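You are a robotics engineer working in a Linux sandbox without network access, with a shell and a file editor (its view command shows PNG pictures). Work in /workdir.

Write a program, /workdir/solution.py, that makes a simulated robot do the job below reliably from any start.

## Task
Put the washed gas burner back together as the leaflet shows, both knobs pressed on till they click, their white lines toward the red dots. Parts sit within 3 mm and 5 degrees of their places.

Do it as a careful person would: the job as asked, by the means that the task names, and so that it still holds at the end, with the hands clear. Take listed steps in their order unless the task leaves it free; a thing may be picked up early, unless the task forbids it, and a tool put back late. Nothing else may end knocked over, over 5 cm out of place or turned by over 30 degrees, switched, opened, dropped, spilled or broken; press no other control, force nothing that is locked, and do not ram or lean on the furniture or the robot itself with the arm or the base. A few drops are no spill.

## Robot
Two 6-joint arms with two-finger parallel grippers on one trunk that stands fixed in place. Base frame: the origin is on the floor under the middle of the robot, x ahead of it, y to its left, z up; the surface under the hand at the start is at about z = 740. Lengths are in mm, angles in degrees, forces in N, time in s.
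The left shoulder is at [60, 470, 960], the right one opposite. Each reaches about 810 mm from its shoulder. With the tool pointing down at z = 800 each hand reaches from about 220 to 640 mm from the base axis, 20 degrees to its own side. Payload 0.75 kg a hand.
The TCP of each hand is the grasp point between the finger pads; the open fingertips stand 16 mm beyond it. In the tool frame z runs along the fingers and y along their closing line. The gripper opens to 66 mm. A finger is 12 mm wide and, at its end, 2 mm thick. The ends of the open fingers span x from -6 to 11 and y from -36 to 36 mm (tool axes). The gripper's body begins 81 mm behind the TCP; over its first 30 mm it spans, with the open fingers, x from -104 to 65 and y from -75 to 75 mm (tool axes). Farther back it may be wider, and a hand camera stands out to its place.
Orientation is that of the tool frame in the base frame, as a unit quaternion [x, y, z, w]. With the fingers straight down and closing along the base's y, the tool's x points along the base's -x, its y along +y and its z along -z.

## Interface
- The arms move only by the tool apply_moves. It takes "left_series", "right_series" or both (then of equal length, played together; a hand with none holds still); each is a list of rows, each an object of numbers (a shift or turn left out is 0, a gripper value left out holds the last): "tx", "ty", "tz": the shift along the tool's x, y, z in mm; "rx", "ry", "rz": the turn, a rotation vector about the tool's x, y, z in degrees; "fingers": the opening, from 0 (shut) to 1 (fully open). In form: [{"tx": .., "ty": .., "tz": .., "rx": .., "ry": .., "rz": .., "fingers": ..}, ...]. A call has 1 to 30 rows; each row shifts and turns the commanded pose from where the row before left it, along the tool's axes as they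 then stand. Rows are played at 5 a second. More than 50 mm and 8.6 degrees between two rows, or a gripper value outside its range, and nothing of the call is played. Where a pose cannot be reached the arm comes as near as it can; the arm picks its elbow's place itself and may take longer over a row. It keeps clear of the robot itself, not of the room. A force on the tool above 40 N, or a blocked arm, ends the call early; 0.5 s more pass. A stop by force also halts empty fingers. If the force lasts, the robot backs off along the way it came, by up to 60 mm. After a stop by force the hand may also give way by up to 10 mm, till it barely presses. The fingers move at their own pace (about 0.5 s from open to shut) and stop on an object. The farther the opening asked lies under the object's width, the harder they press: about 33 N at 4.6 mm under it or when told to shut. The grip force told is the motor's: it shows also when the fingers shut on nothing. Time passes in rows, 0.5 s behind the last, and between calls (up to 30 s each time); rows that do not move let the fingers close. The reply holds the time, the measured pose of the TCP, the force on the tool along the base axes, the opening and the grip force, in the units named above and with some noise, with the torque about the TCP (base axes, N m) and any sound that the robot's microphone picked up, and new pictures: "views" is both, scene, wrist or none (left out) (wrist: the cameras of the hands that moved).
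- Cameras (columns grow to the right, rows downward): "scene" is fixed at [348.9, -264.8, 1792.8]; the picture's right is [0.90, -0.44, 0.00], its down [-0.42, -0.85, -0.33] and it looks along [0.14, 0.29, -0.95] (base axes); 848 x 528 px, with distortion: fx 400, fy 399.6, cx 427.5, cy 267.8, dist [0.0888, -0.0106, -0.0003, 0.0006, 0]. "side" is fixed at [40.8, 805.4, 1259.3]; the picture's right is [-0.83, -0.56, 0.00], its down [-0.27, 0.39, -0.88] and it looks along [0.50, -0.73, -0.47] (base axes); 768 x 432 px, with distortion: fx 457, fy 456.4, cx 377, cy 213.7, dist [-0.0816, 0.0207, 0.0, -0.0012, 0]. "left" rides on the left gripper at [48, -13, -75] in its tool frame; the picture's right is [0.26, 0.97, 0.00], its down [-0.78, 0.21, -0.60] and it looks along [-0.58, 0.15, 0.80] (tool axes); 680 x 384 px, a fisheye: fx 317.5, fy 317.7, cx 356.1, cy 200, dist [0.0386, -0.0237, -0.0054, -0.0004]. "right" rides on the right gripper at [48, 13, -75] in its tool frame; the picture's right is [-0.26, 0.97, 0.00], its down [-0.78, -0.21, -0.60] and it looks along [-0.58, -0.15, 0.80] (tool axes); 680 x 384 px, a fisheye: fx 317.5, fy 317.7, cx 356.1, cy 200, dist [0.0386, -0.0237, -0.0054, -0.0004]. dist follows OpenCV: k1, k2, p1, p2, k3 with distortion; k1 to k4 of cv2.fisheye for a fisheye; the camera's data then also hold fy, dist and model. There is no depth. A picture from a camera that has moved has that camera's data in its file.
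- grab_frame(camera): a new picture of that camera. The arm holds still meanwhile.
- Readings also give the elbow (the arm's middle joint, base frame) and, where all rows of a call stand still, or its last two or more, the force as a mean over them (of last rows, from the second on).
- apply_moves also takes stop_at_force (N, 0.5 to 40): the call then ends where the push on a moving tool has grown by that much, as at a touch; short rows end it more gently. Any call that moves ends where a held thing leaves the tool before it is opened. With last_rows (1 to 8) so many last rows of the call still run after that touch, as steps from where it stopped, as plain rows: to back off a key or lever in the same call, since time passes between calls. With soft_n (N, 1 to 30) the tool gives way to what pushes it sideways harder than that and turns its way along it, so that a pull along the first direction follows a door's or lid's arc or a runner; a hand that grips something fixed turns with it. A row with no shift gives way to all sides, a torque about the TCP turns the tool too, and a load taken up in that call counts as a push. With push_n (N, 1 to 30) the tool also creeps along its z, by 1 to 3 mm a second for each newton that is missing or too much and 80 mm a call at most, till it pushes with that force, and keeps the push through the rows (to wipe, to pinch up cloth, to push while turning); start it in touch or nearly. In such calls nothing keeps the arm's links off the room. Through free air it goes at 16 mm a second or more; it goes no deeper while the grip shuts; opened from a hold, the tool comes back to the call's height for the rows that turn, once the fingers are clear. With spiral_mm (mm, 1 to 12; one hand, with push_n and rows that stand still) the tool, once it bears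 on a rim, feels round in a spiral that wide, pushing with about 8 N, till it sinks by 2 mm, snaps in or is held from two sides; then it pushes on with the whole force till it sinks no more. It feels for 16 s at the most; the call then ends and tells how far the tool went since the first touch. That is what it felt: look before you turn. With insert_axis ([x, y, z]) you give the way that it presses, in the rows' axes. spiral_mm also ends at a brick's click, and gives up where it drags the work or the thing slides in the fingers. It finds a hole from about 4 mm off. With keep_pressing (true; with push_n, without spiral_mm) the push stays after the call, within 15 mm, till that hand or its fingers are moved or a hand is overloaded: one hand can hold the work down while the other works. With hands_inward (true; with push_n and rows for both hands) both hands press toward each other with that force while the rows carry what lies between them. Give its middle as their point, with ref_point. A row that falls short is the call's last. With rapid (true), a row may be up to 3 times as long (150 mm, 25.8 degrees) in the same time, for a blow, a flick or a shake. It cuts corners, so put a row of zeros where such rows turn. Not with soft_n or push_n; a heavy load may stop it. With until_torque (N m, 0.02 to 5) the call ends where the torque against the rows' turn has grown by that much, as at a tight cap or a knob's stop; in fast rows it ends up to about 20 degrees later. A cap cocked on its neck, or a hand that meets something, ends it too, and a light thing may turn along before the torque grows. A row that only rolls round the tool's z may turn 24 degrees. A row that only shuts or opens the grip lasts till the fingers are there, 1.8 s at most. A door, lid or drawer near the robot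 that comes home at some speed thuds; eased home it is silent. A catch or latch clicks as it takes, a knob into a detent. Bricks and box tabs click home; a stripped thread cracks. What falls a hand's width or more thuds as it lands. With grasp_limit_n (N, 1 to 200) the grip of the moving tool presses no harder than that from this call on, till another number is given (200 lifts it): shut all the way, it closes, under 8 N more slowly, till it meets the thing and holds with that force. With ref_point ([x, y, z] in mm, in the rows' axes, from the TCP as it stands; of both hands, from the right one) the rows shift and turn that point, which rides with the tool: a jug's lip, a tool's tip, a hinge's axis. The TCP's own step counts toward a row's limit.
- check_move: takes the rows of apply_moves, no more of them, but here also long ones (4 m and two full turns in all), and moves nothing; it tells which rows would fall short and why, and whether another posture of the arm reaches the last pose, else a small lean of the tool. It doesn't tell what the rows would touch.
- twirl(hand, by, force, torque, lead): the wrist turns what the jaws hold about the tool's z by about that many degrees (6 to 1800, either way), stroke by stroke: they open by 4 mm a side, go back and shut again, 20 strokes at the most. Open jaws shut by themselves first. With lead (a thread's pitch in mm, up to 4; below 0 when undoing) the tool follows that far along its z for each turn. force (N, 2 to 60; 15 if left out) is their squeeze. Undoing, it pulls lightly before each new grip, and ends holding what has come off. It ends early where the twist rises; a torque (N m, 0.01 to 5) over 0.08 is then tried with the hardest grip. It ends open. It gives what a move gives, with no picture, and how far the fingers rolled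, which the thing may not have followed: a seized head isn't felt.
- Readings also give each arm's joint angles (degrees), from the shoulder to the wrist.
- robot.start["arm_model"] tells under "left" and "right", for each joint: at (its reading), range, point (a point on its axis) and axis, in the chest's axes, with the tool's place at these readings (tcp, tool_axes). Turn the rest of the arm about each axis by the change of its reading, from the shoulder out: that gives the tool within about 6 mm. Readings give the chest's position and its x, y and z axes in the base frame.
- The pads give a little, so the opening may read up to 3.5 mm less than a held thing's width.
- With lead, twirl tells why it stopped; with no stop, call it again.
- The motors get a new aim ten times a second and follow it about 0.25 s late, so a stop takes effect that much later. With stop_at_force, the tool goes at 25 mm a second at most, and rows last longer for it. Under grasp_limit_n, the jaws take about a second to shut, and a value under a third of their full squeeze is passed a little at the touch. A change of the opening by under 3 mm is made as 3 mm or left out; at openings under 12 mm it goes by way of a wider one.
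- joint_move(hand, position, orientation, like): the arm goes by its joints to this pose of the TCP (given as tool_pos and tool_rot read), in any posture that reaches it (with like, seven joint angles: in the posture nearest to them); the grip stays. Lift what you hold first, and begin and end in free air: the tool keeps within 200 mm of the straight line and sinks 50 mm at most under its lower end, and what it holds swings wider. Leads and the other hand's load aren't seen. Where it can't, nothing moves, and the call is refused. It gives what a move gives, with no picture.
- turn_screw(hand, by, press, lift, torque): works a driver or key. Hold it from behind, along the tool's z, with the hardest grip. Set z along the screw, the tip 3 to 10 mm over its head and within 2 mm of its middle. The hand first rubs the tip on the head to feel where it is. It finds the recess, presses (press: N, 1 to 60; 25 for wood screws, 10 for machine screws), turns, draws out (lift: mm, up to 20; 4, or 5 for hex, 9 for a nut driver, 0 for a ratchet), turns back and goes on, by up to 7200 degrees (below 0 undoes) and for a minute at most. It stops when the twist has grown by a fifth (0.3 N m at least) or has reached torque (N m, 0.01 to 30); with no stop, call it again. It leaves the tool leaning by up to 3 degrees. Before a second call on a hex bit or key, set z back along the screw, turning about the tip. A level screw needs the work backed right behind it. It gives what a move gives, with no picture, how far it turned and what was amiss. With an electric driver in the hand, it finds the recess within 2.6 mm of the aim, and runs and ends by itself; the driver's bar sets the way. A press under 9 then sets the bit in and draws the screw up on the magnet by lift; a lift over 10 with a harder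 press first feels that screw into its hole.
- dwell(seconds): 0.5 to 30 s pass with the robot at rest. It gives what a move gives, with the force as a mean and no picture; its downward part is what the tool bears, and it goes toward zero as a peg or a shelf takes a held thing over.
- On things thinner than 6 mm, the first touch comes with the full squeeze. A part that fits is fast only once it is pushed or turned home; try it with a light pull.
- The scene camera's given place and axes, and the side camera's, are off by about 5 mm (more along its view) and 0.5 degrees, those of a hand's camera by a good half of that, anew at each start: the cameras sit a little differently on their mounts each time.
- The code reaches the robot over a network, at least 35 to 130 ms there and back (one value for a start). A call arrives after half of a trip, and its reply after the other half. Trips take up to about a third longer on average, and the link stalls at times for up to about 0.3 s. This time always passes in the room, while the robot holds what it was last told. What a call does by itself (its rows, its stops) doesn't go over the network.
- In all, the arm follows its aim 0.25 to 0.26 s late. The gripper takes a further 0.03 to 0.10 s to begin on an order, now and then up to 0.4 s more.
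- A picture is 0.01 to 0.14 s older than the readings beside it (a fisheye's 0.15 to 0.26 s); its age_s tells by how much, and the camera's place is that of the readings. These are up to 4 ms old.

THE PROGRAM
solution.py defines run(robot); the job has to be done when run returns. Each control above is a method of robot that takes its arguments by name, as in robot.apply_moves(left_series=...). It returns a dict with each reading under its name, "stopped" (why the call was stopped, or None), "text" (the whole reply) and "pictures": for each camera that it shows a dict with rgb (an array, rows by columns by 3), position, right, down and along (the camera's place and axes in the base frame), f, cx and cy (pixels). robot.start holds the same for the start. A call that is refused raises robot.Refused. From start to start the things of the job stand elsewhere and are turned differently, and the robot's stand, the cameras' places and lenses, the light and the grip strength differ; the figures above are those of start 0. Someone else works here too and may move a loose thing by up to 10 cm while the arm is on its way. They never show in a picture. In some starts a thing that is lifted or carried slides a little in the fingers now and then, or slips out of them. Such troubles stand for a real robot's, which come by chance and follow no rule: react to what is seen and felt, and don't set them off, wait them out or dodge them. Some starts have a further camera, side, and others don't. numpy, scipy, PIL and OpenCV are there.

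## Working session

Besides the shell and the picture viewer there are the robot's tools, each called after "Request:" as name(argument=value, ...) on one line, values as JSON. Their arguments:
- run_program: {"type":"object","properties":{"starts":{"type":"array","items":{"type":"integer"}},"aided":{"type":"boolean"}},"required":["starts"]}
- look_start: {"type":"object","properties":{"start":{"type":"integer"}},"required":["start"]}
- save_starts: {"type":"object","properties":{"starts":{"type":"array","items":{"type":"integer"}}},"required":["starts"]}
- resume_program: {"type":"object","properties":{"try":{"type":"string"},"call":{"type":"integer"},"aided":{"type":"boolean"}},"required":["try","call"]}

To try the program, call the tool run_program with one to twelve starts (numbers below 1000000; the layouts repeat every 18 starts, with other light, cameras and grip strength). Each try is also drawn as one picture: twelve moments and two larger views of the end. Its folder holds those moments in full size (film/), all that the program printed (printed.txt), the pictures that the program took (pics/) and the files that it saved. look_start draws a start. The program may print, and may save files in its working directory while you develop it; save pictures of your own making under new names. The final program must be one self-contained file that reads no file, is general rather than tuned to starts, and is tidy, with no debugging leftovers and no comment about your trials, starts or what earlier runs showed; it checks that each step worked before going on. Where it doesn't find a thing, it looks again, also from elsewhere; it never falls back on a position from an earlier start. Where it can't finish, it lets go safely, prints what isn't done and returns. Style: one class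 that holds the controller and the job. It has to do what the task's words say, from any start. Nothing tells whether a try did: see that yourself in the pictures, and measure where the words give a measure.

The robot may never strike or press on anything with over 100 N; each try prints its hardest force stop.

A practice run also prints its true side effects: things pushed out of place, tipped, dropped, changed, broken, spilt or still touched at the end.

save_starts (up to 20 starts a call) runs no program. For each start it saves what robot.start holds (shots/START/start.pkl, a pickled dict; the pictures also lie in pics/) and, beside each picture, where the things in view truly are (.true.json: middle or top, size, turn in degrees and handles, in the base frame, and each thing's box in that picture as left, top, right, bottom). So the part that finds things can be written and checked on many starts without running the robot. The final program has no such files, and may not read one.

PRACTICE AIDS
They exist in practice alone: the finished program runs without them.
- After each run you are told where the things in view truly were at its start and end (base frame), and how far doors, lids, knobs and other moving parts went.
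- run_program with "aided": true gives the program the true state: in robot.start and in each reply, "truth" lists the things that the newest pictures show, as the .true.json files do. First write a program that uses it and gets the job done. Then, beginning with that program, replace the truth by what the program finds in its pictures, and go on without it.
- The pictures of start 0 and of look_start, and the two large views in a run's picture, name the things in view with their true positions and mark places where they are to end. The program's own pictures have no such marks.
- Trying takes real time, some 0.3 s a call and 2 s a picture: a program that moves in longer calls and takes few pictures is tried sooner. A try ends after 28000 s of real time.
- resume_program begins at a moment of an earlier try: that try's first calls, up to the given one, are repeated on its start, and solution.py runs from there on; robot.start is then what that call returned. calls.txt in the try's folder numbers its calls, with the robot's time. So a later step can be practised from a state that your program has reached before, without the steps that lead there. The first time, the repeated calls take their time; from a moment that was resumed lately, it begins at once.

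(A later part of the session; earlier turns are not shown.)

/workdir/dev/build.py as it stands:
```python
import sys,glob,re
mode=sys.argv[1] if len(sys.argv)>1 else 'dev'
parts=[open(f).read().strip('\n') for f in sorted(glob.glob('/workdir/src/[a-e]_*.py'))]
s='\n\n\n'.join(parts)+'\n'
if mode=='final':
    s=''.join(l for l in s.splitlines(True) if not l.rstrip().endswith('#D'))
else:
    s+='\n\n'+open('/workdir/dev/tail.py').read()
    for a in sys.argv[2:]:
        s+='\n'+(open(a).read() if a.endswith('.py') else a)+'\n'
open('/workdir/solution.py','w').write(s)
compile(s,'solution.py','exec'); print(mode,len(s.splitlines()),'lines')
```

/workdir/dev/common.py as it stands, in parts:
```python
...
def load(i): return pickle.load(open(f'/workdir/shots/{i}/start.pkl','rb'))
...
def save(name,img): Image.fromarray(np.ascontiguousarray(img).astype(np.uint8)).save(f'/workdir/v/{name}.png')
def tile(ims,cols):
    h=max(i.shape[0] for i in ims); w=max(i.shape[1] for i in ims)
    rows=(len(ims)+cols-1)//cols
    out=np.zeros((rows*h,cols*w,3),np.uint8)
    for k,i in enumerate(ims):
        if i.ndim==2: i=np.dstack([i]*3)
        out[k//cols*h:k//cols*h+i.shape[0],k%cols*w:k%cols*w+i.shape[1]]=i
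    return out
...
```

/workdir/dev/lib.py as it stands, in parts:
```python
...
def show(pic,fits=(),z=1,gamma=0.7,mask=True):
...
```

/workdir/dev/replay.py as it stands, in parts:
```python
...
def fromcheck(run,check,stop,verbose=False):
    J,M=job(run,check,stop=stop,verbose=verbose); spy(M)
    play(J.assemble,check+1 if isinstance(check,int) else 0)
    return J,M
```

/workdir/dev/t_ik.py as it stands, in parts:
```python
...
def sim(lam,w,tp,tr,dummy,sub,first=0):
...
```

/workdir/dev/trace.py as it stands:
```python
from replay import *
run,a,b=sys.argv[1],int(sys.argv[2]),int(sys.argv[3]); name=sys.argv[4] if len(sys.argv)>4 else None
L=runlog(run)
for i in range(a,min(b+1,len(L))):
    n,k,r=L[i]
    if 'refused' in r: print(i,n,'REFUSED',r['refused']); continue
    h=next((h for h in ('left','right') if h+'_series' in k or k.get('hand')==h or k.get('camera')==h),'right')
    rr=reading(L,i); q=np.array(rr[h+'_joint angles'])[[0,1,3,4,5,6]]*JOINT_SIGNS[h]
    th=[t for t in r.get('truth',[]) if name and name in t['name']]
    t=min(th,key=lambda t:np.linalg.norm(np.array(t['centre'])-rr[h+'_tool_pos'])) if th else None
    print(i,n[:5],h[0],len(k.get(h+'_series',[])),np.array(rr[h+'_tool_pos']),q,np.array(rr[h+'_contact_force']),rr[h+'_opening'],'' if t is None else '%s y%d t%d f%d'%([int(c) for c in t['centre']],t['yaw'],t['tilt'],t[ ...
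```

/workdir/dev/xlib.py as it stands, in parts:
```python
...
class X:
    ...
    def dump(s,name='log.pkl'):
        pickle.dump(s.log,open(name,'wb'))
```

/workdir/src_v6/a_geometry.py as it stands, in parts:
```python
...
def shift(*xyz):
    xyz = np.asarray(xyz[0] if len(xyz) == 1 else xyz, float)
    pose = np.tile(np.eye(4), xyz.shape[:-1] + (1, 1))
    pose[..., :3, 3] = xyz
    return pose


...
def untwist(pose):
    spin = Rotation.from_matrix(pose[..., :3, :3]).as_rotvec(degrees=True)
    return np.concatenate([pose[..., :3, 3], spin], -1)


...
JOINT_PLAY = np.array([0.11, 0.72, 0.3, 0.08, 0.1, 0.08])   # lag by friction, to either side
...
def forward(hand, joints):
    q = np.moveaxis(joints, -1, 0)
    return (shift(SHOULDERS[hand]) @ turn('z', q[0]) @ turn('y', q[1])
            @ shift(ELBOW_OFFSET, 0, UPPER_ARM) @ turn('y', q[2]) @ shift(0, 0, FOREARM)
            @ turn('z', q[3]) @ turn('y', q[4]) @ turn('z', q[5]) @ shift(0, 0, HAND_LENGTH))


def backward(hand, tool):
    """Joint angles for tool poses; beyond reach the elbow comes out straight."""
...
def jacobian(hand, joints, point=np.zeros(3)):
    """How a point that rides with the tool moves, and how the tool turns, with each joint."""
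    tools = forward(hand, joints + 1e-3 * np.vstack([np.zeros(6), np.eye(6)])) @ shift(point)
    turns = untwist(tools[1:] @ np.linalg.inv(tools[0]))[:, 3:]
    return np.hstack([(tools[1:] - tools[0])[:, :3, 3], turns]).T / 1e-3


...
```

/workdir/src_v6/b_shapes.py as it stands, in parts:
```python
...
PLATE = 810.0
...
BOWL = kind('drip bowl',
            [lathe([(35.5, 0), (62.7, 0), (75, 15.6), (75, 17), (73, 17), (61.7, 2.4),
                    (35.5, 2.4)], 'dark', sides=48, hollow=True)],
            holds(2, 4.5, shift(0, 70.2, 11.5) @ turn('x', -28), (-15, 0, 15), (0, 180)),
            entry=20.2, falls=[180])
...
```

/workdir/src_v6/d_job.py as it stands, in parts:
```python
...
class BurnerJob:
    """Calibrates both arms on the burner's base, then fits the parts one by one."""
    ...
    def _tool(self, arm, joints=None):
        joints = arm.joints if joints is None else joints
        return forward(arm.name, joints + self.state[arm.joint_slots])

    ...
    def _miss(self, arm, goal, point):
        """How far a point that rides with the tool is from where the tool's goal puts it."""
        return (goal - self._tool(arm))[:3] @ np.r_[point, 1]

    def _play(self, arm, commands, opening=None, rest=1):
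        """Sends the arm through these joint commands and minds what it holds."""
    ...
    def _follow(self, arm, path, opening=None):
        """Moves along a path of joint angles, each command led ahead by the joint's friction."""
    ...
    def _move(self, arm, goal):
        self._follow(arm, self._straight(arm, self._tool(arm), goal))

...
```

```bash
cd /workdir/dev && cat > t_ik2.py <<'E'
from t_ik import *
def score2(o):
    d=np.diff(o,axis=0)[pair]
    return np.sqrt(np.nanmean(np.minimum(d**2,0.8),0)/2)
print('exact',score2(np.array([c[2][-1]-c[3] for c in C])))
res=[]
for lam,w,tp,tr,sub in itertools.product((0.03,0.06,0.12,0.25),(0.05,0.15,0.4,1),(3e-4,1e-3,2e-3),(0.005,0.01,0.02),(2,)):
    s=score2(sim(lam,w,tp,tr,0,sub)); res.append((s[3:].sum(),lam,w,tp,tr,sub,s))
for r in sorted(res,key=lambda r:r[0])[:12]: print(r)
E
time python t_ik2.py
cat > t_ik3.py <<'E'
from t_ik import *
lag=np.array([c[2][-1]-c[3] for c in C]); q=np.array([c[3] for c in C]); cm=np.array([c[2][-1] for c in C])
dq=np.diff(q,axis=0)[pair]; dc=np.diff(cm,axis=0)[pair]; dl=np.diff(lag,axis=0)[pair]
dith=np.array([len(c[2])==3 for c in C])[1:][pair]
for name,m in (('dither',dith),('plain',~dith)):
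    print(name,m.sum())
    for j in range(6):
        X=np.c_[dc[m],np.ones(m.sum())]
        b,*_=np.linalg.lstsq(X,dq[m][:,j],rcond=None)
        print(j,b,'sd',dq[m][:,j].std().round(2),(dq[m][:,j]-X@b).std().round(2))
r=np.c_[dl]; print(np.corrcoef(dl[dith].T))
E
python t_ik3.py
```

```text
exact [0.08 0.32 0.23 0.18 0.23 0.24]
(np.float64(0.6351731316216003), 0.25, 0.4, 0.0003, 0.01, 2, array([0.08, 0.32, 0.22, 0.17, 0.22, 0.24]))
(np.float64(0.6356662856172894), 0.12, 0.4, 0.0003, 0.005, 2, array([0.08, 0.32, 0.22, 0.17, 0.22, 0.24]))
(np.float64(0.6369445528457628), 0.25, 0.4, 0.0003, 0.005, 2, array([0.08, 0.32, 0.22, 0.17, 0.22, 0.24]))
(np.float64(0.6378104182639343), 0.12, 0.4, 0.0003, 0.01, 2, array([0.08, 0.32, 0.22, 0.17, 0.22, 0.24]))
(np.float64(0.6393156021038646), 0.25, 1, 0.0003, 0.01, 2, array([0.08, 0.32, 0.22, 0.17, 0.22, 0.24]))
(np.float64(0.6393353527913386), 0.06, 0.4, 0.0003, 0.01, 2, array([0.08, 0.32, 0.22, 0.17, 0.22, 0.24]))
(np.float64(0.6396992175049033), 0.25, 1, 0.0003, 0.005, 2, array([0.08, 0.32, 0.22, 0.17, 0.22, 0.24]))
(np.float64(0.6400874487973875), 0.06, 0.4, 0.0003, 0.005, 2, array([0.08, 0.32, 0.22, 0.17, 0.22, 0.24]))
(np.float64(0.6401118806419711), 0.03, 0.15, 0.001, 0.005, 2, array([0.08, 0.32, 0.23, 0.17, 0.22, 0.24]))
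(np.float64(0.6402303139276302), 0.03, 0.15, 0.0003, 0.005, 2, array([0.08, 0.32, 0.23, 0.17, 0.22, 0.24]))
(np.float64(0.6404047443400966), 0.03, 0.15, 0.002, 0.005, 2, array([0.08, 0.32, 0.23, 0.17, 0.22, 0.24]))
(np.float64(0.6408631041174802), 0.03, 0.15, 0.001, 0.01, 2, array([0.08, 0.32, 0.23, 0.17, 0.22, 0.24]))
dither 202
0 [ 0.62 -0.02 -0.03 -0.   -0.06 -0.04  0.01] sd 0.16 0.09
1 [ 0.16  0.14  0.06 -0.04 -0.09  0.01  0.01] sd 0.27 0.25
2 [-0.07 -0.04  0.54  0.03 -0.04 -0.02  0.03] sd 0.36 0.31
3 [-0.35  0.03  0.11  0.97  0.02 -0.08  0.01] sd 0.37 0.26
4 [ 0.07 -0.03 -0.14 -0.15  0.91  0.05 -0.01] sd 0.54 0.33
5 [ 0.31 -0.02 -0.13  0.01 -0.04  1.26 -0.03] sd 0.54 0.37
plain 41
0 [-0.    0.61  1.09  4.24  1.97  3.59  0.44] sd 0.04 0.04
1 [-0.    4.72  2.05 -1.35 -1.27 -1.02 -1.74] sd 0.12 0.11
2 [  0.   -11.64 -11.6   -8.32  -7.79  -7.19   1.64] sd 0.19 0.17
3 [ -0.   -11.5   -5.18   7.16  -0.51   5.72   3.18] sd 0.25 0.16
4 [  0.   -17.55 -11.61 -12.69 -11.53  -9.75   0.94] sd 0.22 0.21
5 [-0.   15.53  8.8  -6.19  3.53 -4.83 -3.58] sd 0.3 0.19
[[ 1.    0.18  0.04 -0.    0.08  0.05]
 [ 0.18  1.   -0.14 -0.06  0.09  0.04]
 [ 0.04 -0.14  1.    0.18 -0.41 -0.2 ]
 [-0.   -0.06  0.18  1.   -0.05 -0.74]
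 [ 0.08  0.09 -0.41 -0.05  1.    0.19]
 [ 0.05  0.04 -0.2  -0.74  0.19  1.  ]]
real	1m22.855s
user	1m23.018s
sys	0m0.028s
```

```bash
cd /workdir && dev/n 017_start5 | awk '$1>=234 && $1<=258'; cd dev; python trace.py 017_start5 234 258 head; cd ..; dev/n 017_start0 | awk '$1>=137 && $1<=156 || $1>=215 && $1<=234|| $1>=640 && $1<=654'
```

```text
 234 403 base left 0.98 95 [ 0.26 0.13 0.01 0.02 -0.03 0.02]
 234 403 held 0.94 0.94 192 [-0.1 -0.14 0.02 0.35 0.35 0.4 ] opening 23.10
 235 405 creep [ 0.56 -0.64 -9.12] stalled 0.00 push 0.10 dq [-0.12 0.48 0.02 0.12 -0.48 0. ]
 236 406 creep [ 1.11 -0.8 -4.91] stalled 0.00 push -0.10 dq [-0.02 0.4 -0.03 -0.01 -0.02 -0.1 ]
 237 407 creep [-0.33 0.07 -2.29] stalled 0.00 push -2.40 dq [ 0.01 0.34 -0.02 -0.2 -0.5 0.5 ]
 238 408 creep [0.47 0.09 1.82] stalled 0.00 push -2.80 dq [-0.01 0.38 0. -0.2 0.01 0.5 ]
 239 408 creep [-0.01 0.32 1.27] stalled 0.00 push -4.60 dq [ 0.01 -0.01 -0.04 0.01 -0.09 -0.3 ]
 240 410 press [ 0.06 -1.06 31.82] stalled 3.13 push -1.20
 241 410 press [ 0.35 -1.25 30.53] stalled 4.20 push 1.00
 242 411 press [ 1.06 -1.6 28.37] stalled 3.95 push 1.10
 243 412 press [ 1.58 -2.53 26.97] stalled 4.85 push 2.50
 244 412 press [ 1.96 -2.84 23.89] stalled 3.23 push 1.30
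 245 413 press [ 1.68 -2.65 20.7 ] stalled 1.45 push 1.10
 246 414 press [ 0.99 -2.41 17.82] stalled 0.13 push 2.30
 247 415 press [ 1.55 -2.74 14.64] stalled 0.00 push 1.70
 248 416 press [ 1.62 -2.73 11.77] stalled 0.00 push 1.30
 249 416 press [ 1.73 -2.99 9.15] stalled 0.00 push 1.00
 250 417 press [ 2.09 -3.33 7.29] stalled 0.21 push 3.10
 251 418 press [ 2.76 -4.61 6.74] stalled 2.39 push 4.70
 252 419 press [ 2.99 -5.38 6.17] stalled 4.53 push 5.70
 253 419 press [ 3.46 -6.11 5.69] stalled 6.81 push 6.30
 254 420 press [ 4.25 -7. 4.75] stalled 8.41 push 6.70
 254 420 inserted 0 [-5.61 5.97 4.75 1.69 1. 0.65] False
 258 424 base left 0.99 135 [ 0.11 0.14 0.03 0.01 -0.01 -0. ]
 258 424 sits burner head 0.12 0.51 162 [-4.53 -4.7 14.98] 4.02 2.11
 258 424 SETBACK the burner head does not sit right
234 grab_ l 0 [505.3  10.1 928.9] [ -40.2   39.8   63.   -26.2   46.  -137.6] [ 2.1 -1.9  1.4] 23.1 [507, 4, 897] y109 t1 f869
235 apply l 2 [505.6   9.2 924. ] [ -40.4   40.3   63.   -26.1   45.5 -137.6] [-4.3  3.1  0.1] 23.1 [508, 3, 892] y109 t1 f864
236 apply l 2 [505.4   9.1 919.8] [ -40.4   40.7   63.   -26.1   45.5 -137.7] [-6.7  5.1 -0.1] 23.1 [508, 3, 888] y109 t1 f861
237 apply l 2 [506.6   8.4 917.2] [ -40.4   41.1   63.   -26.3   45.  -137.2] [-8.3  6.  -2.4] 23.1 [509, 2, 885] y109 t1 f857
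238 apply l 2 [506.    8.2 913.1] [ -40.4   41.5   63.   -26.5   45.  -136.7] [-9.6  9.1 -2.8] 23.1 [508, 2, 881] y109 t1 f854
239 apply l 2 [506.5   8.1 913.6] [ -40.4   41.4   62.9  -26.5   44.9 -137. ] [ 5.6 -4.9 -4.6] 23.1 [509, 2, 881] y109 t1 f854
240 apply l 2 [506.7   7.6 913.7] [ -40.4   41.5   62.9  -26.7   44.8 -137.2] [-6.1  5.8 -1.2] 23.1 [509, 1, 882] y109 t1 f855
241 apply l 1 [506.9   7.4 912.4] [ -40.4   41.6   62.9  -26.7   44.6 -137.1] [-2.9  3.4  1. ] 23.1 [509, 1, 880] y109 t1 f853
242 apply l 1 [507.6   7.1 910.2] [ -40.4   41.8   62.9  -26.8   44.3 -137. ] [-0.9  1.2  1.1] 23.1 [510, 0, 878] y109 t1 f851
243 apply l 1 [508.    6.4 908.8] [ -40.4   42.    63.   -27.1   43.9 -136.6] [ 2.  -1.6  2.5] 23.1 [510, 0, 877] y109 t1 f849
244 apply l 1 [508.5   6.1 905.7] [ -40.4   42.3   63.1  -27.3   43.6 -136.4] [ 2.1 -1.1  1.3] 23.1 [510, -1, 874] y109 t1 f846
245 apply l 1 [508.2   6.4 902.5] [ -40.4   42.4   63.6  -27.6   43.  -136. ] [ 1.6 -1.3  1.1] 23.1 [510, 0, 870] y109 t1 f843
246 apply l 1 [507.6   6.6 899.6] [ -40.4   42.5   63.9  -27.8   42.7 -135.7] [0.  0.6 2.3] 23.1 [510, 0, 867] y109 t1 f840
247 apply l 1 [508.1   6.3 896.4] [ -40.4   42.8   64.   -28.    42.3 -135.3] [ 2.2 -1.   1.7] 23.1 [510, 0, 865] y109 t1 f837
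248 apply l 1 [508.3   6.3 893.5] [ -40.4   43.    64.2  -28.2   42.  -135.1] [ 1.5 -1.   1.3] 23.1 [510, 0, 862] y109 t1 f834
249 apply l 1 [508.4   6.1 890.9] [ -40.4   43.3   64.3  -28.4   41.7 -134.8] [ 1.9 -1.7  1. ] 23.1 [510, -1, 859] y109 t1 f831
250 apply l 1 [508.7   5.9 889. ] [ -40.4   43.4   64.4  -28.6   41.3 -134.6] [2.  0.1 3.1] 23.1 [510, -1, 857] y109 t1 f830
251 apply l 1 [509.3   5.1 888.4] [ -40.3   43.5   64.5  -29.2   40.8 -134.2] [ 2.1 -2.5  4.7] 23.1 [511, -2, 857] y109 t0 f830
252 apply l 1 [509.4   4.6 887.8] [ -40.4   43.5   64.8  -29.5   40.3 -133.9] [ 3.7 -2.4  5.7] 23.1 [511, -2, 856] y109 t1 f829
253 apply l 1 [509.8   4.1 887.3] [ -40.4   43.6   64.9  -29.8   40.  -133.6] [ 2.5 -2.8  6.3] 23.1 [511, -2, 856] y109 t2 f828
254 apply l 1 [510.6   3.5 886.3] [ -40.4   43.7   64.9  -30.1   39.6 -133.6] [-0.9 -0.4  6.7] 23.1 [512, -3, 855] y110 t3 f825
255 apply l 2 [509.9   3.6 886.2] [ -40.4   43.7   64.9  -30.    39.8 -134. ] [-1.6  0.8 -3.4] 23.1 [511, -2, 854] y110 t4 f824
256 apply l 2 [510.1   3.4 886.7] [ -40.4   43.7   64.9  -30.    39.8 -134.3] [-2.6  2.  -2.5] 36.0 [512, -2, 852] y111 t7 f818
257 apply l 5 [507.   20.8 916.3] [ -39.1   38.4   68.9  -30.5   40.9 -133.7] [11.9 -8.6 -2.4] 36.0 [512, -2, 852] y111 t7 f818
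258 grab_ l 0 [507.   20.8 916.3] [ -39.1   38.4   68.9  -30.5   40.9 -133.7] [11.9 -8.6 -2.4] 36.0 [512, -2, 852] y111 t7 f818
 137 308 base left 0.70 124 [ 0.1 -0.33 -0.16 0.01 0.02 -0. ]
 137 308 held 0.98 0.98 187 [-0.3 -0.15 0.21 -0.36 0.21 -0.03] opening 3.20
 138 309 creep [ 0.25 -0.44 -10.88] stalled 0.00 push 0.40 dq [ 0. 0.4 0.25 -0.61 -0.14 0.9 ]
 139 310 creep [ 0.15 -0.6 -8.16] stalled 0.00 push -0.50 dq [ 0.01 0.27 -0.01 -0.1 0.01 -0.6 ]
 140 311 creep [ 0.35 -0.75 -5.04] stalled 0.00 push 0.00 dq [-0.03 0.35 -0.16 0.2 -0.08 0.5 ]
 141 312 creep [-0.96 0.02 -3.65] stalled 0.91 push 0.60 dq [-0.01 0.01 0.41 -0.3 -0.8 0.1 ]
 142 313 creep [ 0.87 0.12 -0.1 ] stalled 0.00 push -0.50 dq [-0.14 0.23 0.06 0.3 -0.01 0.3 ]
 143 314 creep [-0.48 1.02 0.49] stalled 0.00 push 0.30 dq [-0.01 0.17 -0.1 -0.2 -0.28 -0.2 ]
 144 315 creep [ 2.17 -0.26 1.59] stalled 0.00 push -1.40 dq [ 0.14 0.04 0.2 -0.21 0.48 0.6 ]
 145 316 creep [-0.5 0.59 0.82] stalled 0.00 push -4.80 dq [-0.01 -0. -0.05 -0.09 -0.55 -0.2 ]
 146 317 creep [ 0.2 -0.02 1.22] stalled 0.00 push -5.90 dq [ 0.01 0.01 -0.02 0.1 0.27 -0.3 ]
 147 318 press [ 1.49 -0.07 21.36] stalled 2.08 push 1.00
 148 319 press [ 2.16 -0.12 21.13] stalled 4.72 push 1.80
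 149 320 press [ 3.05 -0.04 19.21] stalled 4.85 push 2.00
 150 321 press [ 2.48 -0.12 15.49] stalled 2.27 push 1.90
 151 321 press [ 2.45 -0.54 12.95] stalled 1.46 push 2.20
 152 322 press [ 2.7 -0.78 10.67] stalled 1.04 push 2.50
 153 323 press [ 2.56 -1.25 9.72] stalled 2.62 push 4.10
 154 324 press [ 2.91 -0.93 9.04] stalled 4.59 push 7.50
 155 325 press [ 2.95 -0.91 8.7 ] stalled 7.08 push 7.70
 156 325 press [ 3.3 -0.53 8.24] stalled 9.38 push 9.60
 156 325 inserted 0 [ 2.02 2.66 8.24 0.69 -0.99 -1. ] False
 215 414 base left 0.95 118 [ 0.4 -0.07 0.27 0.01 -0.03 -0.02]
 215 414 held 0.91 0.91 206 [-0.1 -0.06 0.18 -0.02 -0. -0.03] opening 2.20
 216 415 creep [ -0.45 -0.75 -12.08] stalled 0.00 push 1.40 dq [0.12 0.4 0.01 0.39 0. 0. ]
 217 416 creep [-0.87 -1.16 -9.08] stalled 0.00 push 0.90 dq [-0.04 0.36 -0.01 0.41 -0.29 -1. ]
 218 417 creep [ 0.54 -0.66 -3.44] stalled 0.00 push 1.40 dq [-0.12 0.55 -0.05 0.09 0.02 0.2 ]
 219 418 creep [ 0.37 -0.53 -0.61] stalled 0.00 push -0.20 dq [-0. 0.36 -0.13 0. -0.11 -0.2 ]
 220 419 creep [-0.37 0.83 -1.28] stalled 1.61 push 1.00 dq [-0.01 0.05 0.02 0.1 -0.5 -0.2 ]
 221 420 creep [ 0.57 -1.16 1.19] stalled 0.00 push 0.10 dq [-0.05 0.13 -0.03 0.31 0.6 -0.2 ]
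 222 421 creep [-0.44 0.69 0.02] stalled 0.00 push -2.00 dq [ 0.01 0.03 -0. 0. -0.61 0. ]
 223 422 creep [0.41 1.05 0.58] stalled 0.00 push -0.80 dq [ 0. -0.01 0.01 -0.4 0.11 0.6 ]
 224 423 creep [-1.02 -1.02 -0.15] stalled 0.00 push -3.90 dq [ 0.02 -0.03 0.01 0.9 0.09 -1.2 ]
 225 424 creep [-0.21 -0.49 0.39] stalled 0.00 push -1.80 dq [-0.02 -0.02 0.13 -0.3 -0.18 0.2 ]
 226 425 press [-0.83 -1.12 21.13] stalled 0.48 push 0.30
 227 426 press [-1.45 -0.58 16.66] stalled 0.00 push 2.10
 228 427 press [-0.47 -1.76 15.87] stalled 1.82 push 1.80
 229 427 press [ 0.08 -2.67 14.76] stalled 3.15 push 1.30
 230 428 press [ 0.08 -2.64 12.43] stalled 2.66 push 2.20
 231 429 press [ 0.53 -3.06 11.92] stalled 4.89 push 3.90
 232 430 press [ 1.17 -3.36 10.76] stalled 6.15 push 6.90
 233 430 press [ 1.21 -4.03 9.99] stalled 8.00 push 8.70
 234 431 press [ 0.63 -5.62 8.56] stalled 8.86 push 8.50
 234 431 inserted 0 [ 4.54 -3.37 8.56 -0.28 -0.5 -0.17] False
 640 979 base right 1.00 26 [-0.14 0.4 0.01 0.03 0.02 0.04]
 640 979 held 0.64 0.64 91 [ 0.1 -0.17 0.08 0.18 0.58 -0. ] opening 42.50
 641 980 creep [-1.05 1.37 -2.86] stalled 0.00 push 0.30 dq [ 0.06 0.57 0.09 -0.49 -1.69 0.8 ]
 642 981 creep [ 0.71 -1.13 -2.25] stalled 1.94 push 0.10 dq [ 0.27 0.18 -0.19 -0.1 -0.09 -0.4 ]
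 643 982 creep [-0.87 -0.6 -0.27] stalled 1.22 push 1.70 dq [-0.14 0.35 -0.3 0.11 -0.01 0.2 ]
 644 983 creep [-0.71 -0.11 0.23] stalled 0.73 push -0.60 dq [-0.01 0.01 -0.01 -0.1 0.19 -0.4 ]
 645 984 creep [2.04 0.86 4.58] stalled 0.00 push -1.30 dq [-0.01 0.07 0.31 0.4 0.52 0. ]
 646 985 creep [ 0.89 -0.22 2.96] stalled 0.00 push -3.90 dq [ 0. -0.1 0.22 0.3 -0.78 -0.4 ]
 647 986 creep [-2.65 0.02 -2.59] stalled 0.00 push -2.90 dq [-0.05 -0.06 -0.72 -1.01 0.07 0.9 ]
 648 987 creep [-0.11 0.21 -0.85] stalled 0.00 push -0.60 dq [ 0.02 -0.02 0.09 0.4 0.6 -0.3 ]
 649 988 press [-0.07 1.4 12.9 ] stalled 4.58 push 0.70
 650 989 press [ 0.42 1.86 13.11] stalled 7.89 push 3.00
 651 990 press [-0.14 1.16 6.2 ] stalled 0.53 push 0.20
 652 991 press [0.94 2.29 7.34] stalled 5.24 push 2.30
 653 992 press [1.8 3.04 6.87] stalled 7.53 push 3.80
 654 992 press [2.39 4.14 6.65] stalled 10.20 push 7.20
 654 992 inserted 0 [-4.65 1.08 6.64 0.41 1.59 0.24] False
```

```bash
cd /workdir && dev/x <<'E'
J,M=fromcheck('017_start0','prepared',90)
ims=[]
for n in (83,85,89):
    F=[f for f in FITS if f[0]==n and f[2] is BOWL.shape]
    for f in (F[0],max(F,key=lambda f:f[4].quality)):
        ims.append(show(f[1],[f[4]],1))
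save('f',tile(ims,2))
E
```

```text
ended: Done('end of log')
```

View /workdir/v/f.png

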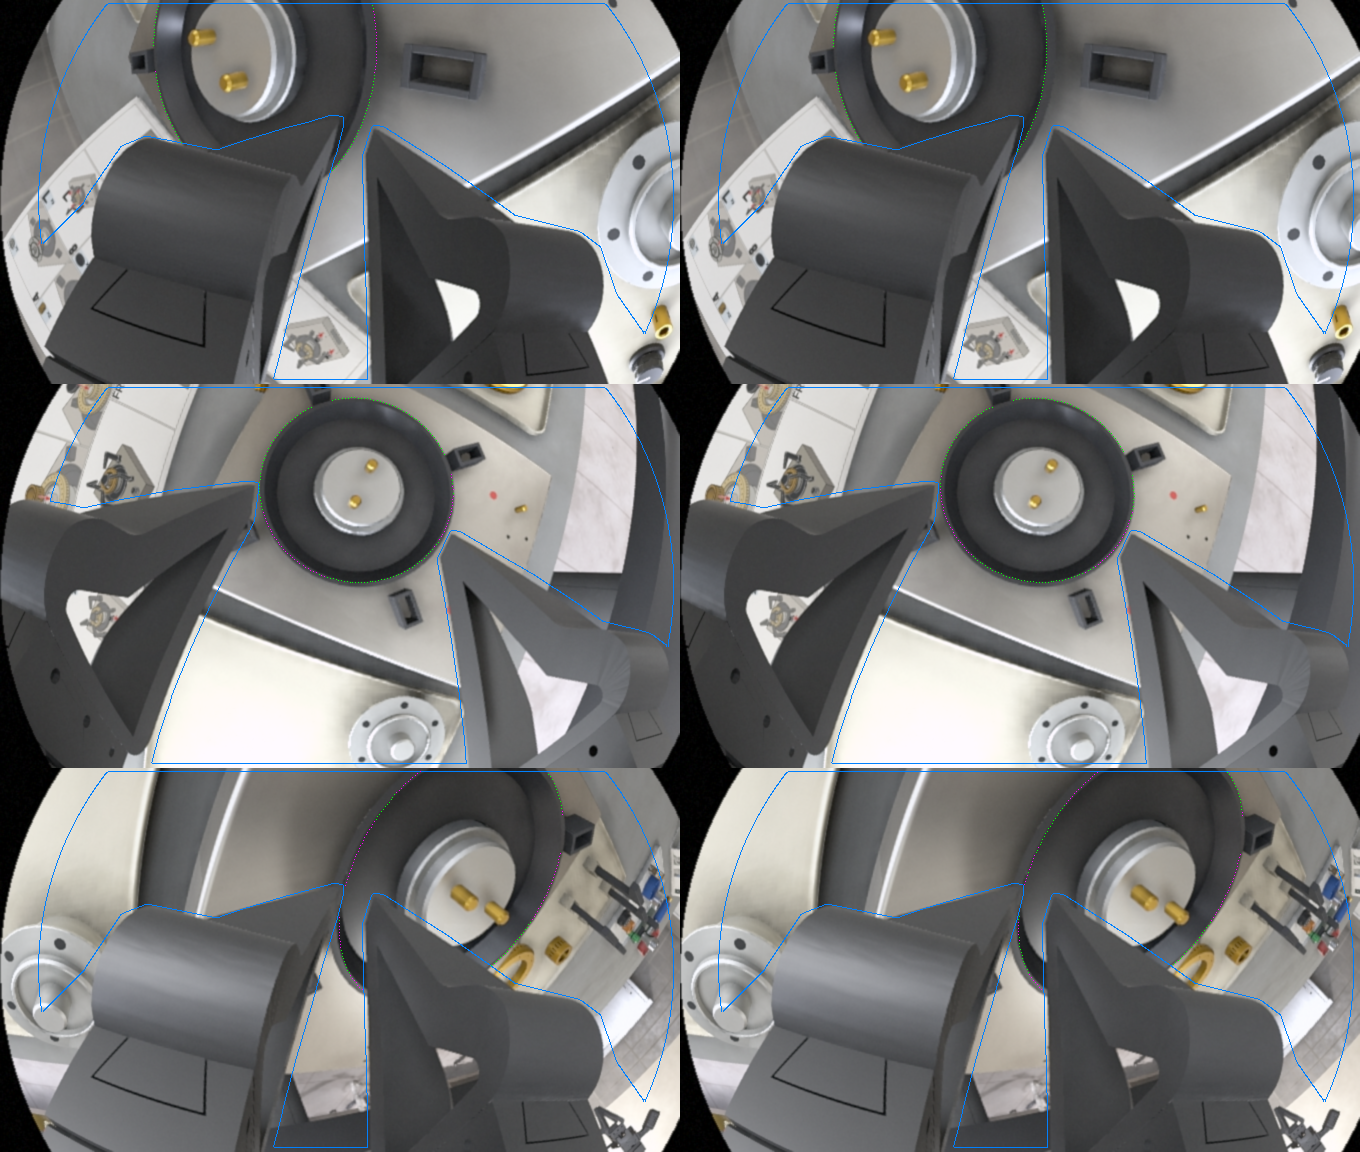

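```bash
cd /workdir/dev && cat > t_fr.py <<'E'
from lib import *
def feats(h,q):
    T=forward(h,q); a=np.radians(q); 
    rad=np.array([np.cos(a[0]),np.sin(a[0]),0])
    hz=T[:3,2]@rad; hx=T[:3,0]@rad
    return np.array([np.sin(a[1]+0.196),np.sin(a[1]+a[2]),hz,1])
for name in ('cmd17_0','cmd17_5'):
  for hand in ('left','right'):
    C=[c for c in pickle.load(open(name+'.pkl','rb')) if c[1]==hand]
    for j in range(6):
        X=[];Y=[];S=[]
        for a,b in zip(C,C[1:]):
            i,h,Q,q,r=b
            if len(Q)<4 or b[0]-a[0]>40: continue
            d=np.diff(Q[:,j]); d=d[np.abs(d)>1e-6]
            if len(d)<2: continue
            s=np.sign(d[-1]); run=0
            for x in d[::-1]:
                if np.sign(x)!=s: break
                run+=abs(x)
            if run<(3 if j in(1,2) else 1) or len(Q)==31 or abs(Q[-1][j]-q[j])>4: continue
            X.append(feats(h,q)); Y.append(Q[-1][j]-q[j]); S.append(s)
        X,Y,S=map(np.array,(X,Y,S))
        if len(Y)<10: continue
        out=[]
        if j in (1,2):
            F=X if j==1 else X[:,1:]
            for s in (1,-1):
                m=S==s; b=np.linalg.lstsq(F[m],Y[m],rcond=None)[0]; out+=[m.sum(),b,round((Y[m]-F[m]@b).std(),2)]
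            A=np.c_[F,S]; b=np.linalg.lstsq(A,Y,rcond=None)[0]; mid=F@b[:-1]
            A=np.c_[F,S,S*mid]; b=np.linalg.lstsq(A,Y,rcond=None)[0]; out+=['| play',b[-2:],'mid',b[:-2],np.percentile(mid,(5,95)),round((Y-A@b).std(),2)]
        else:
            A=np.c_[X,S]; b=np.linalg.lstsq(A,Y,rcond=None)[0]; out=[len(Y),b,round((Y-A@b).std(),2)]
        print(name,hand,j,*out)
E
python t_fr.py
```

```text
cmd17_0 left 0 39 [ 0.01 -0.08 -0.09  0.13  0.13] 0.15
cmd17_0 left 1 19 [-0.53 -0.4  -0.15  0.39] 0.2 31 [-1.31 -0.1  -0.23 -1.15] 0.24 | play [ 0.42 -0.38] mid [-0.87 -0.13 -0.17 -0.53] [-1.51 -0.51] 0.23
cmd17_0 left 2 29 [-0.83  0.11  0.93] 0.4 6 [-38.95   0.01  37.81] 0.19 | play [1.46 3.23] mid [ 2.08 -0.09 -2.32] [-0.33 -0.2 ] 0.39
cmd17_0 left 3 40 [ 0.19  2.    0.33 -2.18  0.24] 0.3
cmd17_0 left 4 64 [-0.08 -1.39 -0.15  1.12  0.09] 0.3
cmd17_0 left 5 54 [-0.01 -1.15  0.07  1.22  0.19] 0.34
cmd17_0 right 0 37 [ 0.06 -0.16  0.04  0.05  0.09] 0.13
cmd17_0 right 1 26 [-0.37  0.24 -0.28 -0.37] 0.21 24 [-1.74  0.46 -0.34 -1.39] 0.27 | play [ 0.24 -0.46] mid [-0.99  0.51 -0.33 -1.05] [-1.79 -0.41] 0.25
cmd17_0 right 2 33 [ 0.92  0.03 -0.83] 0.42 10 [ 14.84   0.04 -15.45] 0.58 | play [-0.8  -3.31] mid [ 5.16  0.22 -5.56] [-0.54 -0.35] 0.47
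cmd17_0 right 3 47 [-0.34  0.14 -0.02  0.06  0.02] 0.37
cmd17_0 right 4 71 [-0.22 -1.42 -0.24  1.53  0.19] 0.31
cmd17_0 right 5 59 [ 0.14  0.99 -0.09 -0.98  0.02] 0.37
cmd17_5 left 0 121 [-0.    0.14 -0.12 -0.08  0.07] 0.12
cmd17_5 left 1 71 [-0.48 -0.68 -0.25  0.71] 0.14 53 [-1.33 -0.35 -0.12 -0.69] 0.14 | play [ 0.45 -0.34] mid [-0.92 -0.6  -0.22  0.1 ] [-1.38 -0.11] 0.14
cmd17_5 left 2 84 [-0.17  0.22  0.02] 0.23 24 [ 0.03 -0.06 -0.84] 0.25 | play [0.68 0.68] mid [-0.05  0.08 -0.43] [-0.51 -0.37] 0.24
cmd17_5 left 3 119 [ 0.05  0.07  0.02 -0.06  0.11] 0.18
cmd17_5 left 4 140 [ 0.04 -0.45 -0.35  0.47  0.19] 0.24
cmd17_5 left 5 126 [-0.06 -0.41 -0.16  0.44  0.15] 0.23
cmd17_5 right 0 89 [ 0.07 -0.13 -0.    0.04  0.09] 0.1
cmd17_5 right 1 54 [-0.75  0.55 -0.14 -0.27] 0.12 38 [-1.34 -1.04 -0.06 -0.14] 0.11 | play [ 0.41 -0.41] mid [-0.89 -0.76 -0.06  0.13] [-1.33 -0.09] 0.12
cmd17_5 right 2 48 [-0.54 -0.38  0.48] 0.13 16 [-0.44  0.8  -0.78] 0.35 | play [1.28 1.59] mid [ 0.03  0.07 -0.62] [-0.61 -0.48] 0.21
cmd17_5 right 3 88 [-0.22 -0.63  0.54  0.59  0.16] 0.19
cmd17_5 right 4 95 [ 0.09 -1.35 -0.25  1.3   0.24] 0.21
cmd17_5 right 5 95 [ 0.09  1.19 -0.56 -1.02  0.1 ] 0.23
```

```bash
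cd /workdir && cat > dev/x4.py <<'E'
def main(robot):
    J = BurnerJob(robot); J.state[24:] = 545, 70, PLATE, 0
    arm = J.arms[1]
    JOINT_PLAY[:] = [0.1, 0.9, 0.35, 0.12, 0.15, 0.1]
    rng = np.random.default_rng(int(robot.start['right_tool_pos'][0] * 10))
    point = np.array([0, 0, 30.])
    def descend(goal, gain, stride, lead, freeze, turn_gain):
        out = []; way = np.zeros(6)
        for k in range(9):
            rates = jacobian(arm.name, arm.joints, point)
            miss = J._miss(arm, goal, point)
            spin = untwist(goal @ np.linalg.inv(J._tool(arm)))[3:]
            want = np.r_[gain * miss[:2], -stride, turn_gain * spin]
            if freeze:
                w = np.array([1, 1, 1, .3, .3, .3]); used = w[:, None] * rates * (1, 1, 0, 1, 1, 1)
                step = np.linalg.solve(used.T @ used + 0.02 * np.eye(6), used.T @ (w * want))
            else:
                step = np.linalg.solve(rates, want)
            now = np.sign(step) * (np.abs(step) > 0.03)
            extra = lead * JOINT_PLAY * (now - way) * (now != 0) * (1, 0, 0, 0, 0, 0)
            way = np.where(now != 0, now, way)
            J._play(arm, [arm.command + step + extra], rest=0)
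            out.append(np.r_[-J._miss(arm, goal, point), arm.push, arm.joints])
        return np.array(out)
    variants = [(0.7, 3, 0, 0, 0.2), (0.7, 3, 0.7, 0, 0.2), (0.7, 3, 0.7, 1, 0.2), (0.7, 2, 0.7, 0, 0), (0.4, 3, 0.7, 0, 0), (1, 3, 0.7, 1, 0)]
    res = []
    for q in ([20, 56, 47, -19, 27, 33], [20, 42, 63, 26, 46, 137], [20, 42, 65, 9, 75, -14], [20, 25, 90, -10, 40, 20]):
        home = forward('right', np.array(q, float)); home[2, 3] = max(home[2, 3], 905)
        J._follow(arm, np.linspace(arm.joints, backward('right', home), 8)[1:])
        for v in rng.permutation(len(variants)):
            J._move(arm, shift(0, 0, 18) @ home)
            J._move(arm, home)
            goal = shift(*rng.uniform(-1.5, 1.5, 2), 0) @ home
            res.append((q, int(v), descend(goal, *variants[v])))
    pickle.dump(res, open('res.pkl', 'wb'))
E
python dev/build.py dev dev/x4.py
```

```text
dev 1683 lines
```

Request:
run_program(starts=[0,1,2,3,4,5], aided=true)

```text
start 0: the program ran to its end; ended at 266 s after 270 calls; force stops 0; side effects: none; picture: runs/018_start0/film.png
truly, at the start (base frame, mm): boiling ring middle [526.0, 70.0, 791.0], turned -91.0 degrees; drip bowl middle [590.0, 328.0, 752.0], turned 6.0 degrees; mixer tube middle [437.0, 372.0, 755.0], turned 122.0 degrees; mixer tube middle [580.0, 477.0, 755.0], turned -45.0 degrees; burner head middle [414.0, 266.0, 770.0], turned 167.0 degrees; flame ring middle [448.0, -206.0, 750.0], turned -90.0 degrees; burner crown middle [512.0, -294.0, 757.0], turned -177.0 degrees; burner cap middle [398.0, -317.0, 752.0], turned 37.0 degrees; pan prong middle [578.0, -202.0, 790.0], turned -90.0 degrees; pan prong middle [638.0, -202.0, 790.0], turned -90.0 degrees; pan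 prong middle [578.0, -302.0, 790.0], turned -90.0 degrees; pan prong middle [638.0, -302.0, 790.0], turned -90.0 degrees; gas knob middle [367.0, 447.0, 756.0], turned 42.0 degrees; gas knob middle [455.0, 425.0, 756.0], turned -88.0 degrees; cream prong tray middle [523.0, -261.0, 751.0], turned -90.0 degrees; cream bowl tray middle [501.0, 352.0, 746.0], turned -88.0 degrees
truly, at the end (base frame, mm): boiling ring middle [526.0, 70.0, 791.0], turned -91.0 degrees; drip bowl middle [590.0, 328.0, 752.0], turned 6.0 degrees; mixer tube middle [437.0, 372.0, 755.0], turned 122.0 degrees; mixer tube middle [580.0, 477.0, 755.0], turned -45.0 degrees; burner head middle [414.0, 266.0, 770.0], turned 167.0 degrees; flame ring middle [448.0, -206.0, 750.0], turned -90.0 degrees; burner crown middle [512.0, -294.0, 757.0], turned -177.0 degrees; burner cap middle [398.0, -317.0, 752.0], turned 37.0 degrees; pan prong middle [578.0, -202.0, 790.0], turned -90.0 degrees; pan prong middle [638.0, -202.0, 790.0], turned -90.0 degrees; pan prong middle [578.0, -302.0, 790.0], turned -90.0 degrees; pan prong middle [638.0, -302.0, 790.0], turned -90.0 degrees; gas knob middle [367.0, 447.0, 756.0], turned 42.0 degrees; gas knob middle [455.0, 425.0, 756.0], turned -88.0 degrees; cream prong tray middle [523.0, -261.0, 751.0], turned -90.0 degrees; spray rose middle [640.0, -555.0, 754.0], turned -90.0 degrees

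start 1: the program ran to its end; ended at 264 s after 270 calls; force stops 0; side effects: none; picture: runs/018_start1/film.png
truly, at the start (base frame, mm): boiling ring middle [467.0, 96.0, 791.0], turned -93.0 degrees; drip bowl middle [510.0, 370.0, 752.0], turned -90.0 degrees; mixer tube middle [331.0, 425.0, 755.0], turned 106.0 degrees; mixer tube middle [626.0, 351.0, 751.0], turned 173.0 degrees; burner head middle [326.0, 303.0, 770.0], turned -179.0 degrees; flame ring middle [405.0, -163.0, 750.0], turned -174.0 degrees; burner crown middle [443.0, -257.0, 757.0], turned 173.0 degrees; burner cap middle [326.0, -273.0, 752.0], turned 3.0 degrees; pan prong middle [508.0, -134.0, 790.0], turned -93.0 degrees; pan prong middle [567.0, -137.0, 790.0], turned -93.0 degrees; pan prong middle [502.0, -234.0, 790.0], turned -93.0 degrees; pan prong middle [562.0, -237.0, 790.0], turned -93.0 degrees; gas knob middle [349.0, 500.0, 756.0], turned 43.0 degrees; gas knob middle [407.0, 475.0, 756.0], turned -90.0 degrees; cream bowl tray middle [450.0, 400.0, 746.0], turned -90.0 degrees; cream prong tray middle [450.0, -191.0, 751.0], turned -93.0 degrees
truly, at the end (base frame, mm): boiling ring middle [467.0, 96.0, 791.0], turned -93.0 degrees; drip bowl middle [510.0, 370.0, 752.0], turned -90.0 degrees; mixer tube middle [331.0, 425.0, 755.0], turned 106.0 degrees; mixer tube middle [626.0, 351.0, 751.0], turned 173.0 degrees; burner head middle [326.0, 303.0, 770.0], turned -179.0 degrees; flame ring middle [405.0, -163.0, 750.0], turned -174.0 degrees; burner crown middle [443.0, -257.0, 757.0], turned 173.0 degrees; burner cap middle [326.0, -273.0, 752.0], turned 3.0 degrees; pan prong middle [508.0, -134.0, 790.0], turned -93.0 degrees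; pan prong middle [567.0, -137.0, 790.0], turned -93.0 degrees; pan prong middle [502.0, -234.0, 790.0], turned -93.0 degrees; pan prong middle [562.0, -237.0, 790.0], turned -93.0 degrees; gas knob middle [349.0, 500.0, 756.0], turned 43.0 degrees; gas knob middle [407.0, 475.0, 756.0], turned -90.0 degrees; cream prong tray middle [450.0, -191.0, 751.0], turned -93.0 degrees; spray rose middle [590.0, -505.0, 754.0], turned -90.0 degrees

start 2: the program ran to its end; ended at 282 s after 271 calls; force stops 0; side effects: none; picture: runs/018_start2/film.png
truly, at the start (base frame, mm): boiling ring middle [539.0, -57.0, 791.0], turned -93.0 degrees; drip bowl middle [621.0, 218.0, 752.0], turned -87.0 degrees; mixer tube middle [595.0, 342.0, 755.0], turned -87.0 degrees; mixer tube middle [634.0, 365.0, 755.0], turned -122.0 degrees; burner head middle [440.0, 163.0, 770.0], turned -145.0 degrees; flame ring middle [439.0, -278.0, 750.0], turned -62.0 degrees; burner crown middle [542.0, -426.0, 757.0], turned -117.0 degrees; burner cap middle [554.0, -301.0, 752.0], turned 43.0 degrees; pan prong middle [605.0, -270.0, 790.0], turned -90.0 degrees; pan prong middle [665.0, -270.0, 790.0], turned -90.0 degrees; pan prong middle [605.0, -370.0, 790.0], turned -90.0 degrees; pan prong middle [665.0, -370.0, 790.0], turned -90.0 degrees; gas knob middle [416.0, 321.0, 756.0], turned 101.0 degrees; gas knob middle [513.0, 318.0, 756.0], turned -87.0 degrees
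truly, at the end (base frame, mm): boiling ring middle [539.0, -57.0, 791.0], turned -93.0 degrees; drip bowl middle [621.0, 218.0, 752.0], turned -87.0 degrees; mixer tube middle [595.0, 342.0, 755.0], turned -87.0 degrees; mixer tube middle [634.0, 365.0, 755.0], turned -122.0 degrees; burner head middle [440.0, 163.0, 770.0], turned -145.0 degrees; flame ring middle [439.0, -278.0, 750.0], turned -62.0 degrees; burner crown middle [542.0, -426.0, 757.0], turned -117.0 degrees; burner cap middle [554.0, -301.0, 752.0], turned 43.0 degrees; pan prong middle [605.0, -270.0, 790.0], turned -90.0 degrees; pan prong middle [665.0, -270.0, 790.0], turned -90.0 degrees; pan prong middle [605.0, -370.0, 790.0], turned -90.0 degrees; pan prong middle [665.0, -370.0, 790.0], turned -90.0 degrees; gas knob middle [416.0, 321.0, 756.0], turned 101.0 degrees; gas knob middle [513.0, 318.0, 756.0], turned -87.0 degrees; cream prong tray middle [550.0, -330.0, 751.0], turned -90.0 degrees; burner leaflet middle [867.0, -154.0, 873.0], turned -80.0 degrees

start 3: the program ran to its end; ended at 260 s after 270 calls; force stops 0; side effects: none; picture: runs/018_start3/film.png
truly, at the start (base frame, mm): boiling ring middle [475.0, -8.0, 791.0], turned -90.0 degrees; drip bowl middle [506.0, 264.0, 752.0], turned -85.0 degrees; mixer tube middle [437.0, 370.0, 755.0], turned 21.0 degrees; mixer tube middle [556.0, 371.0, 755.0], turned 101.0 degrees; burner head middle [355.0, 184.0, 770.0], turned 7.0 degrees; flame ring middle [375.0, -248.0, 750.0], turned -144.0 degrees; burner crown middle [363.0, -381.0, 757.0], turned -79.0 degrees; burner cap middle [298.0, -367.0, 753.0], turned -110.0 degrees; pan prong middle [504.0, -227.0, 790.0], turned -93.0 degrees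; pan prong middle [564.0, -230.0, 790.0], turned -93.0 degrees; pan prong middle [499.0, -326.0, 790.0], turned -93.0 degrees; pan prong middle [558.0, -330.0, 790.0], turned -93.0 degrees; gas knob middle [298.0, 316.0, 756.0], turned 154.0 degrees; gas knob middle [364.0, 380.0, 756.0], turned -42.0 degrees; cream bowl tray middle [444.0, 288.0, 746.0], turned -85.0 degrees; cream prong tray middle [446.0, -283.0, 751.0], turned -93.0 degrees
truly, at the end (base frame, mm): boiling ring middle [475.0, -8.0, 791.0], turned -90.0 degrees; drip bowl middle [506.0, 264.0, 752.0], turned -85.0 degrees; mixer tube middle [437.0, 370.0, 755.0], turned 21.0 degrees; mixer tube middle [556.0, 371.0, 755.0], turned 101.0 degrees; burner head middle [355.0, 184.0, 770.0], turned 7.0 degrees; flame ring middle [375.0, -248.0, 750.0], turned -144.0 degrees; burner crown middle [363.0, -381.0, 757.0], turned -79.0 degrees; burner cap middle [298.0, -367.0, 753.0], turned -110.0 degrees; pan prong middle [504.0, -227.0, 790.0], turned -93.0 degrees; pan prong middle [564.0, -230.0, 790.0], turned -93.0 degrees; pan prong middle [499.0, -326.0, 790.0], turned -93.0 degrees; pan prong middle [558.0, -330.0, 790.0], turned -93.0 degrees; gas knob middle [298.0, 316.0, 756.0], turned 154.0 degrees; gas knob middle [364.0, 380.0, 756.0], turned -42.0 degrees; cream prong tray middle [446.0, -283.0, 751.0], turned -93.0 degrees; spray rose middle [590.0, -605.0, 754.0], turned -90.0 degrees

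start 4: the program ran to its end; ended at 261 s after 270 calls; force stops 0; side effects: none; picture: runs/018_start4/film.png
truly, at the start (base frame, mm): boiling ring middle [475.0, 111.0, 791.0], turned -88.0 degrees; drip bowl middle [560.0, 370.0, 752.0], turned -90.0 degrees; mixer tube middle [540.0, 495.0, 755.0], turned -90.0 degrees; mixer tube middle [587.0, 512.0, 755.0], turned 14.0 degrees; burner head middle [415.0, 304.0, 770.0], turned -178.0 degrees; flame ring middle [435.0, -145.0, 750.0], turned 155.0 degrees; burner crown middle [503.0, -264.0, 757.0], turned -128.0 degrees; burner cap middle [357.0, -264.0, 753.0], turned 59.0 degrees; pan prong middle [549.0, -147.0, 790.0], turned -85.0 degrees; pan prong middle [609.0, -142.0, 790.0], turned -85.0 degrees; pan prong middle [557.0, -247.0, 790.0], turned -85.0 degrees; pan prong middle [617.0, -242.0, 790.0], turned -85.0 degrees; gas knob middle [440.0, 421.0, 756.0], turned 7.0 degrees; gas knob middle [457.0, 475.0, 756.0], turned -90.0 degrees; cream prong tray middle [499.0, -211.0, 751.0], turned -85.0 degrees; cream bowl tray middle [500.0, 400.0, 746.0], turned -90.0 degrees
truly, at the end (base frame, mm): boiling ring middle [475.0, 111.0, 791.0], turned -88.0 degrees; drip bowl middle [560.0, 370.0, 752.0], turned -90.0 degrees; mixer tube middle [540.0, 495.0, 755.0], turned -90.0 degrees; mixer tube middle [587.0, 512.0, 755.0], turned 14.0 degrees; burner head middle [415.0, 304.0, 770.0], turned -178.0 degrees; flame ring middle [435.0, -145.0, 750.0], turned 155.0 degrees; burner crown middle [503.0, -264.0, 757.0], turned -128.0 degrees; burner cap middle [357.0, -264.0, 753.0], turned 59.0 degrees; pan prong middle [549.0, -147.0, 790.0], turned -85.0 degrees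; pan prong middle [609.0, -142.0, 790.0], turned -85.0 degrees; pan prong middle [557.0, -247.0, 790.0], turned -85.0 degrees; pan prong middle [617.0, -242.0, 790.0], turned -85.0 degrees; gas knob middle [440.0, 421.0, 756.0], turned 7.0 degrees; gas knob middle [457.0, 475.0, 756.0], turned -90.0 degrees; cream prong tray middle [499.0, -211.0, 751.0], turned -85.0 degrees; spray rose middle [640.0, -505.0, 754.0], turned -90.0 degrees

start 5: the program ran to its end; ended at 261 s after 270 calls; force stops 0; side effects: none; picture: runs/018_start5/film.png
truly, at the start (base frame, mm): boiling ring middle [489.0, 1.0, 791.0], turned -87.0 degrees; drip bowl middle [556.0, 256.0, 752.0], turned -91.0 degrees; mixer tube middle [542.0, 357.0, 755.0], turned 149.0 degrees; mixer tube middle [622.0, 376.0, 755.0], turned -83.0 degrees; burner head middle [383.0, 223.0, 770.0], turned -6.0 degrees; flame ring middle [413.0, -254.0, 750.0], turned -24.0 degrees; burner crown middle [504.0, -382.0, 757.0], turned 1.0 degrees; burner cap middle [350.0, -368.0, 753.0], turned 162.0 degrees; pan prong middle [555.0, -220.0, 790.0], turned -90.0 degrees; pan prong middle [615.0, -220.0, 790.0], turned -90.0 degrees; pan prong middle [555.0, -320.0, 790.0], turned -90.0 degrees; pan prong middle [615.0, -320.0, 790.0], turned -90.0 degrees; gas knob middle [394.0, 352.0, 756.0], turned -137.0 degrees; gas knob middle [455.0, 362.0, 756.0], turned -91.0 degrees; cream prong tray middle [500.0, -280.0, 751.0], turned -90.0 degrees; cream bowl tray middle [496.0, 287.0, 746.0], turned -91.0 degrees
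truly, at the end (base frame, mm): boiling ring middle [489.0, 1.0, 791.0], turned -87.0 degrees; drip bowl middle [556.0, 256.0, 752.0], turned -91.0 degrees; mixer tube middle [542.0, 357.0, 755.0], turned 149.0 degrees; mixer tube middle [622.0, 376.0, 755.0], turned -83.0 degrees; burner head middle [383.0, 223.0, 770.0], turned -6.0 degrees; flame ring middle [413.0, -254.0, 750.0], turned -24.0 degrees; burner crown middle [504.0, -382.0, 757.0], turned 1.0 degrees; burner cap middle [350.0, -368.0, 753.0], turned 162.0 degrees; pan prong middle [555.0, -220.0, 790.0], turned -90.0 degrees; pan prong middle [615.0, -220.0, 790.0], turned -90.0 degrees; pan prong middle [555.0, -320.0, 790.0], turned -90.0 degrees; pan prong middle [615.0, -320.0, 790.0], turned -90.0 degrees; gas knob middle [394.0, 352.0, 756.0], turned -137.0 degrees; gas knob middle [455.0, 362.0, 756.0], turned -91.0 degrees; cream prong tray middle [500.0, -280.0, 751.0], turned -90.0 degrees; spray rose middle [640.0, -605.0, 754.0], turned -90.0 degrees
```

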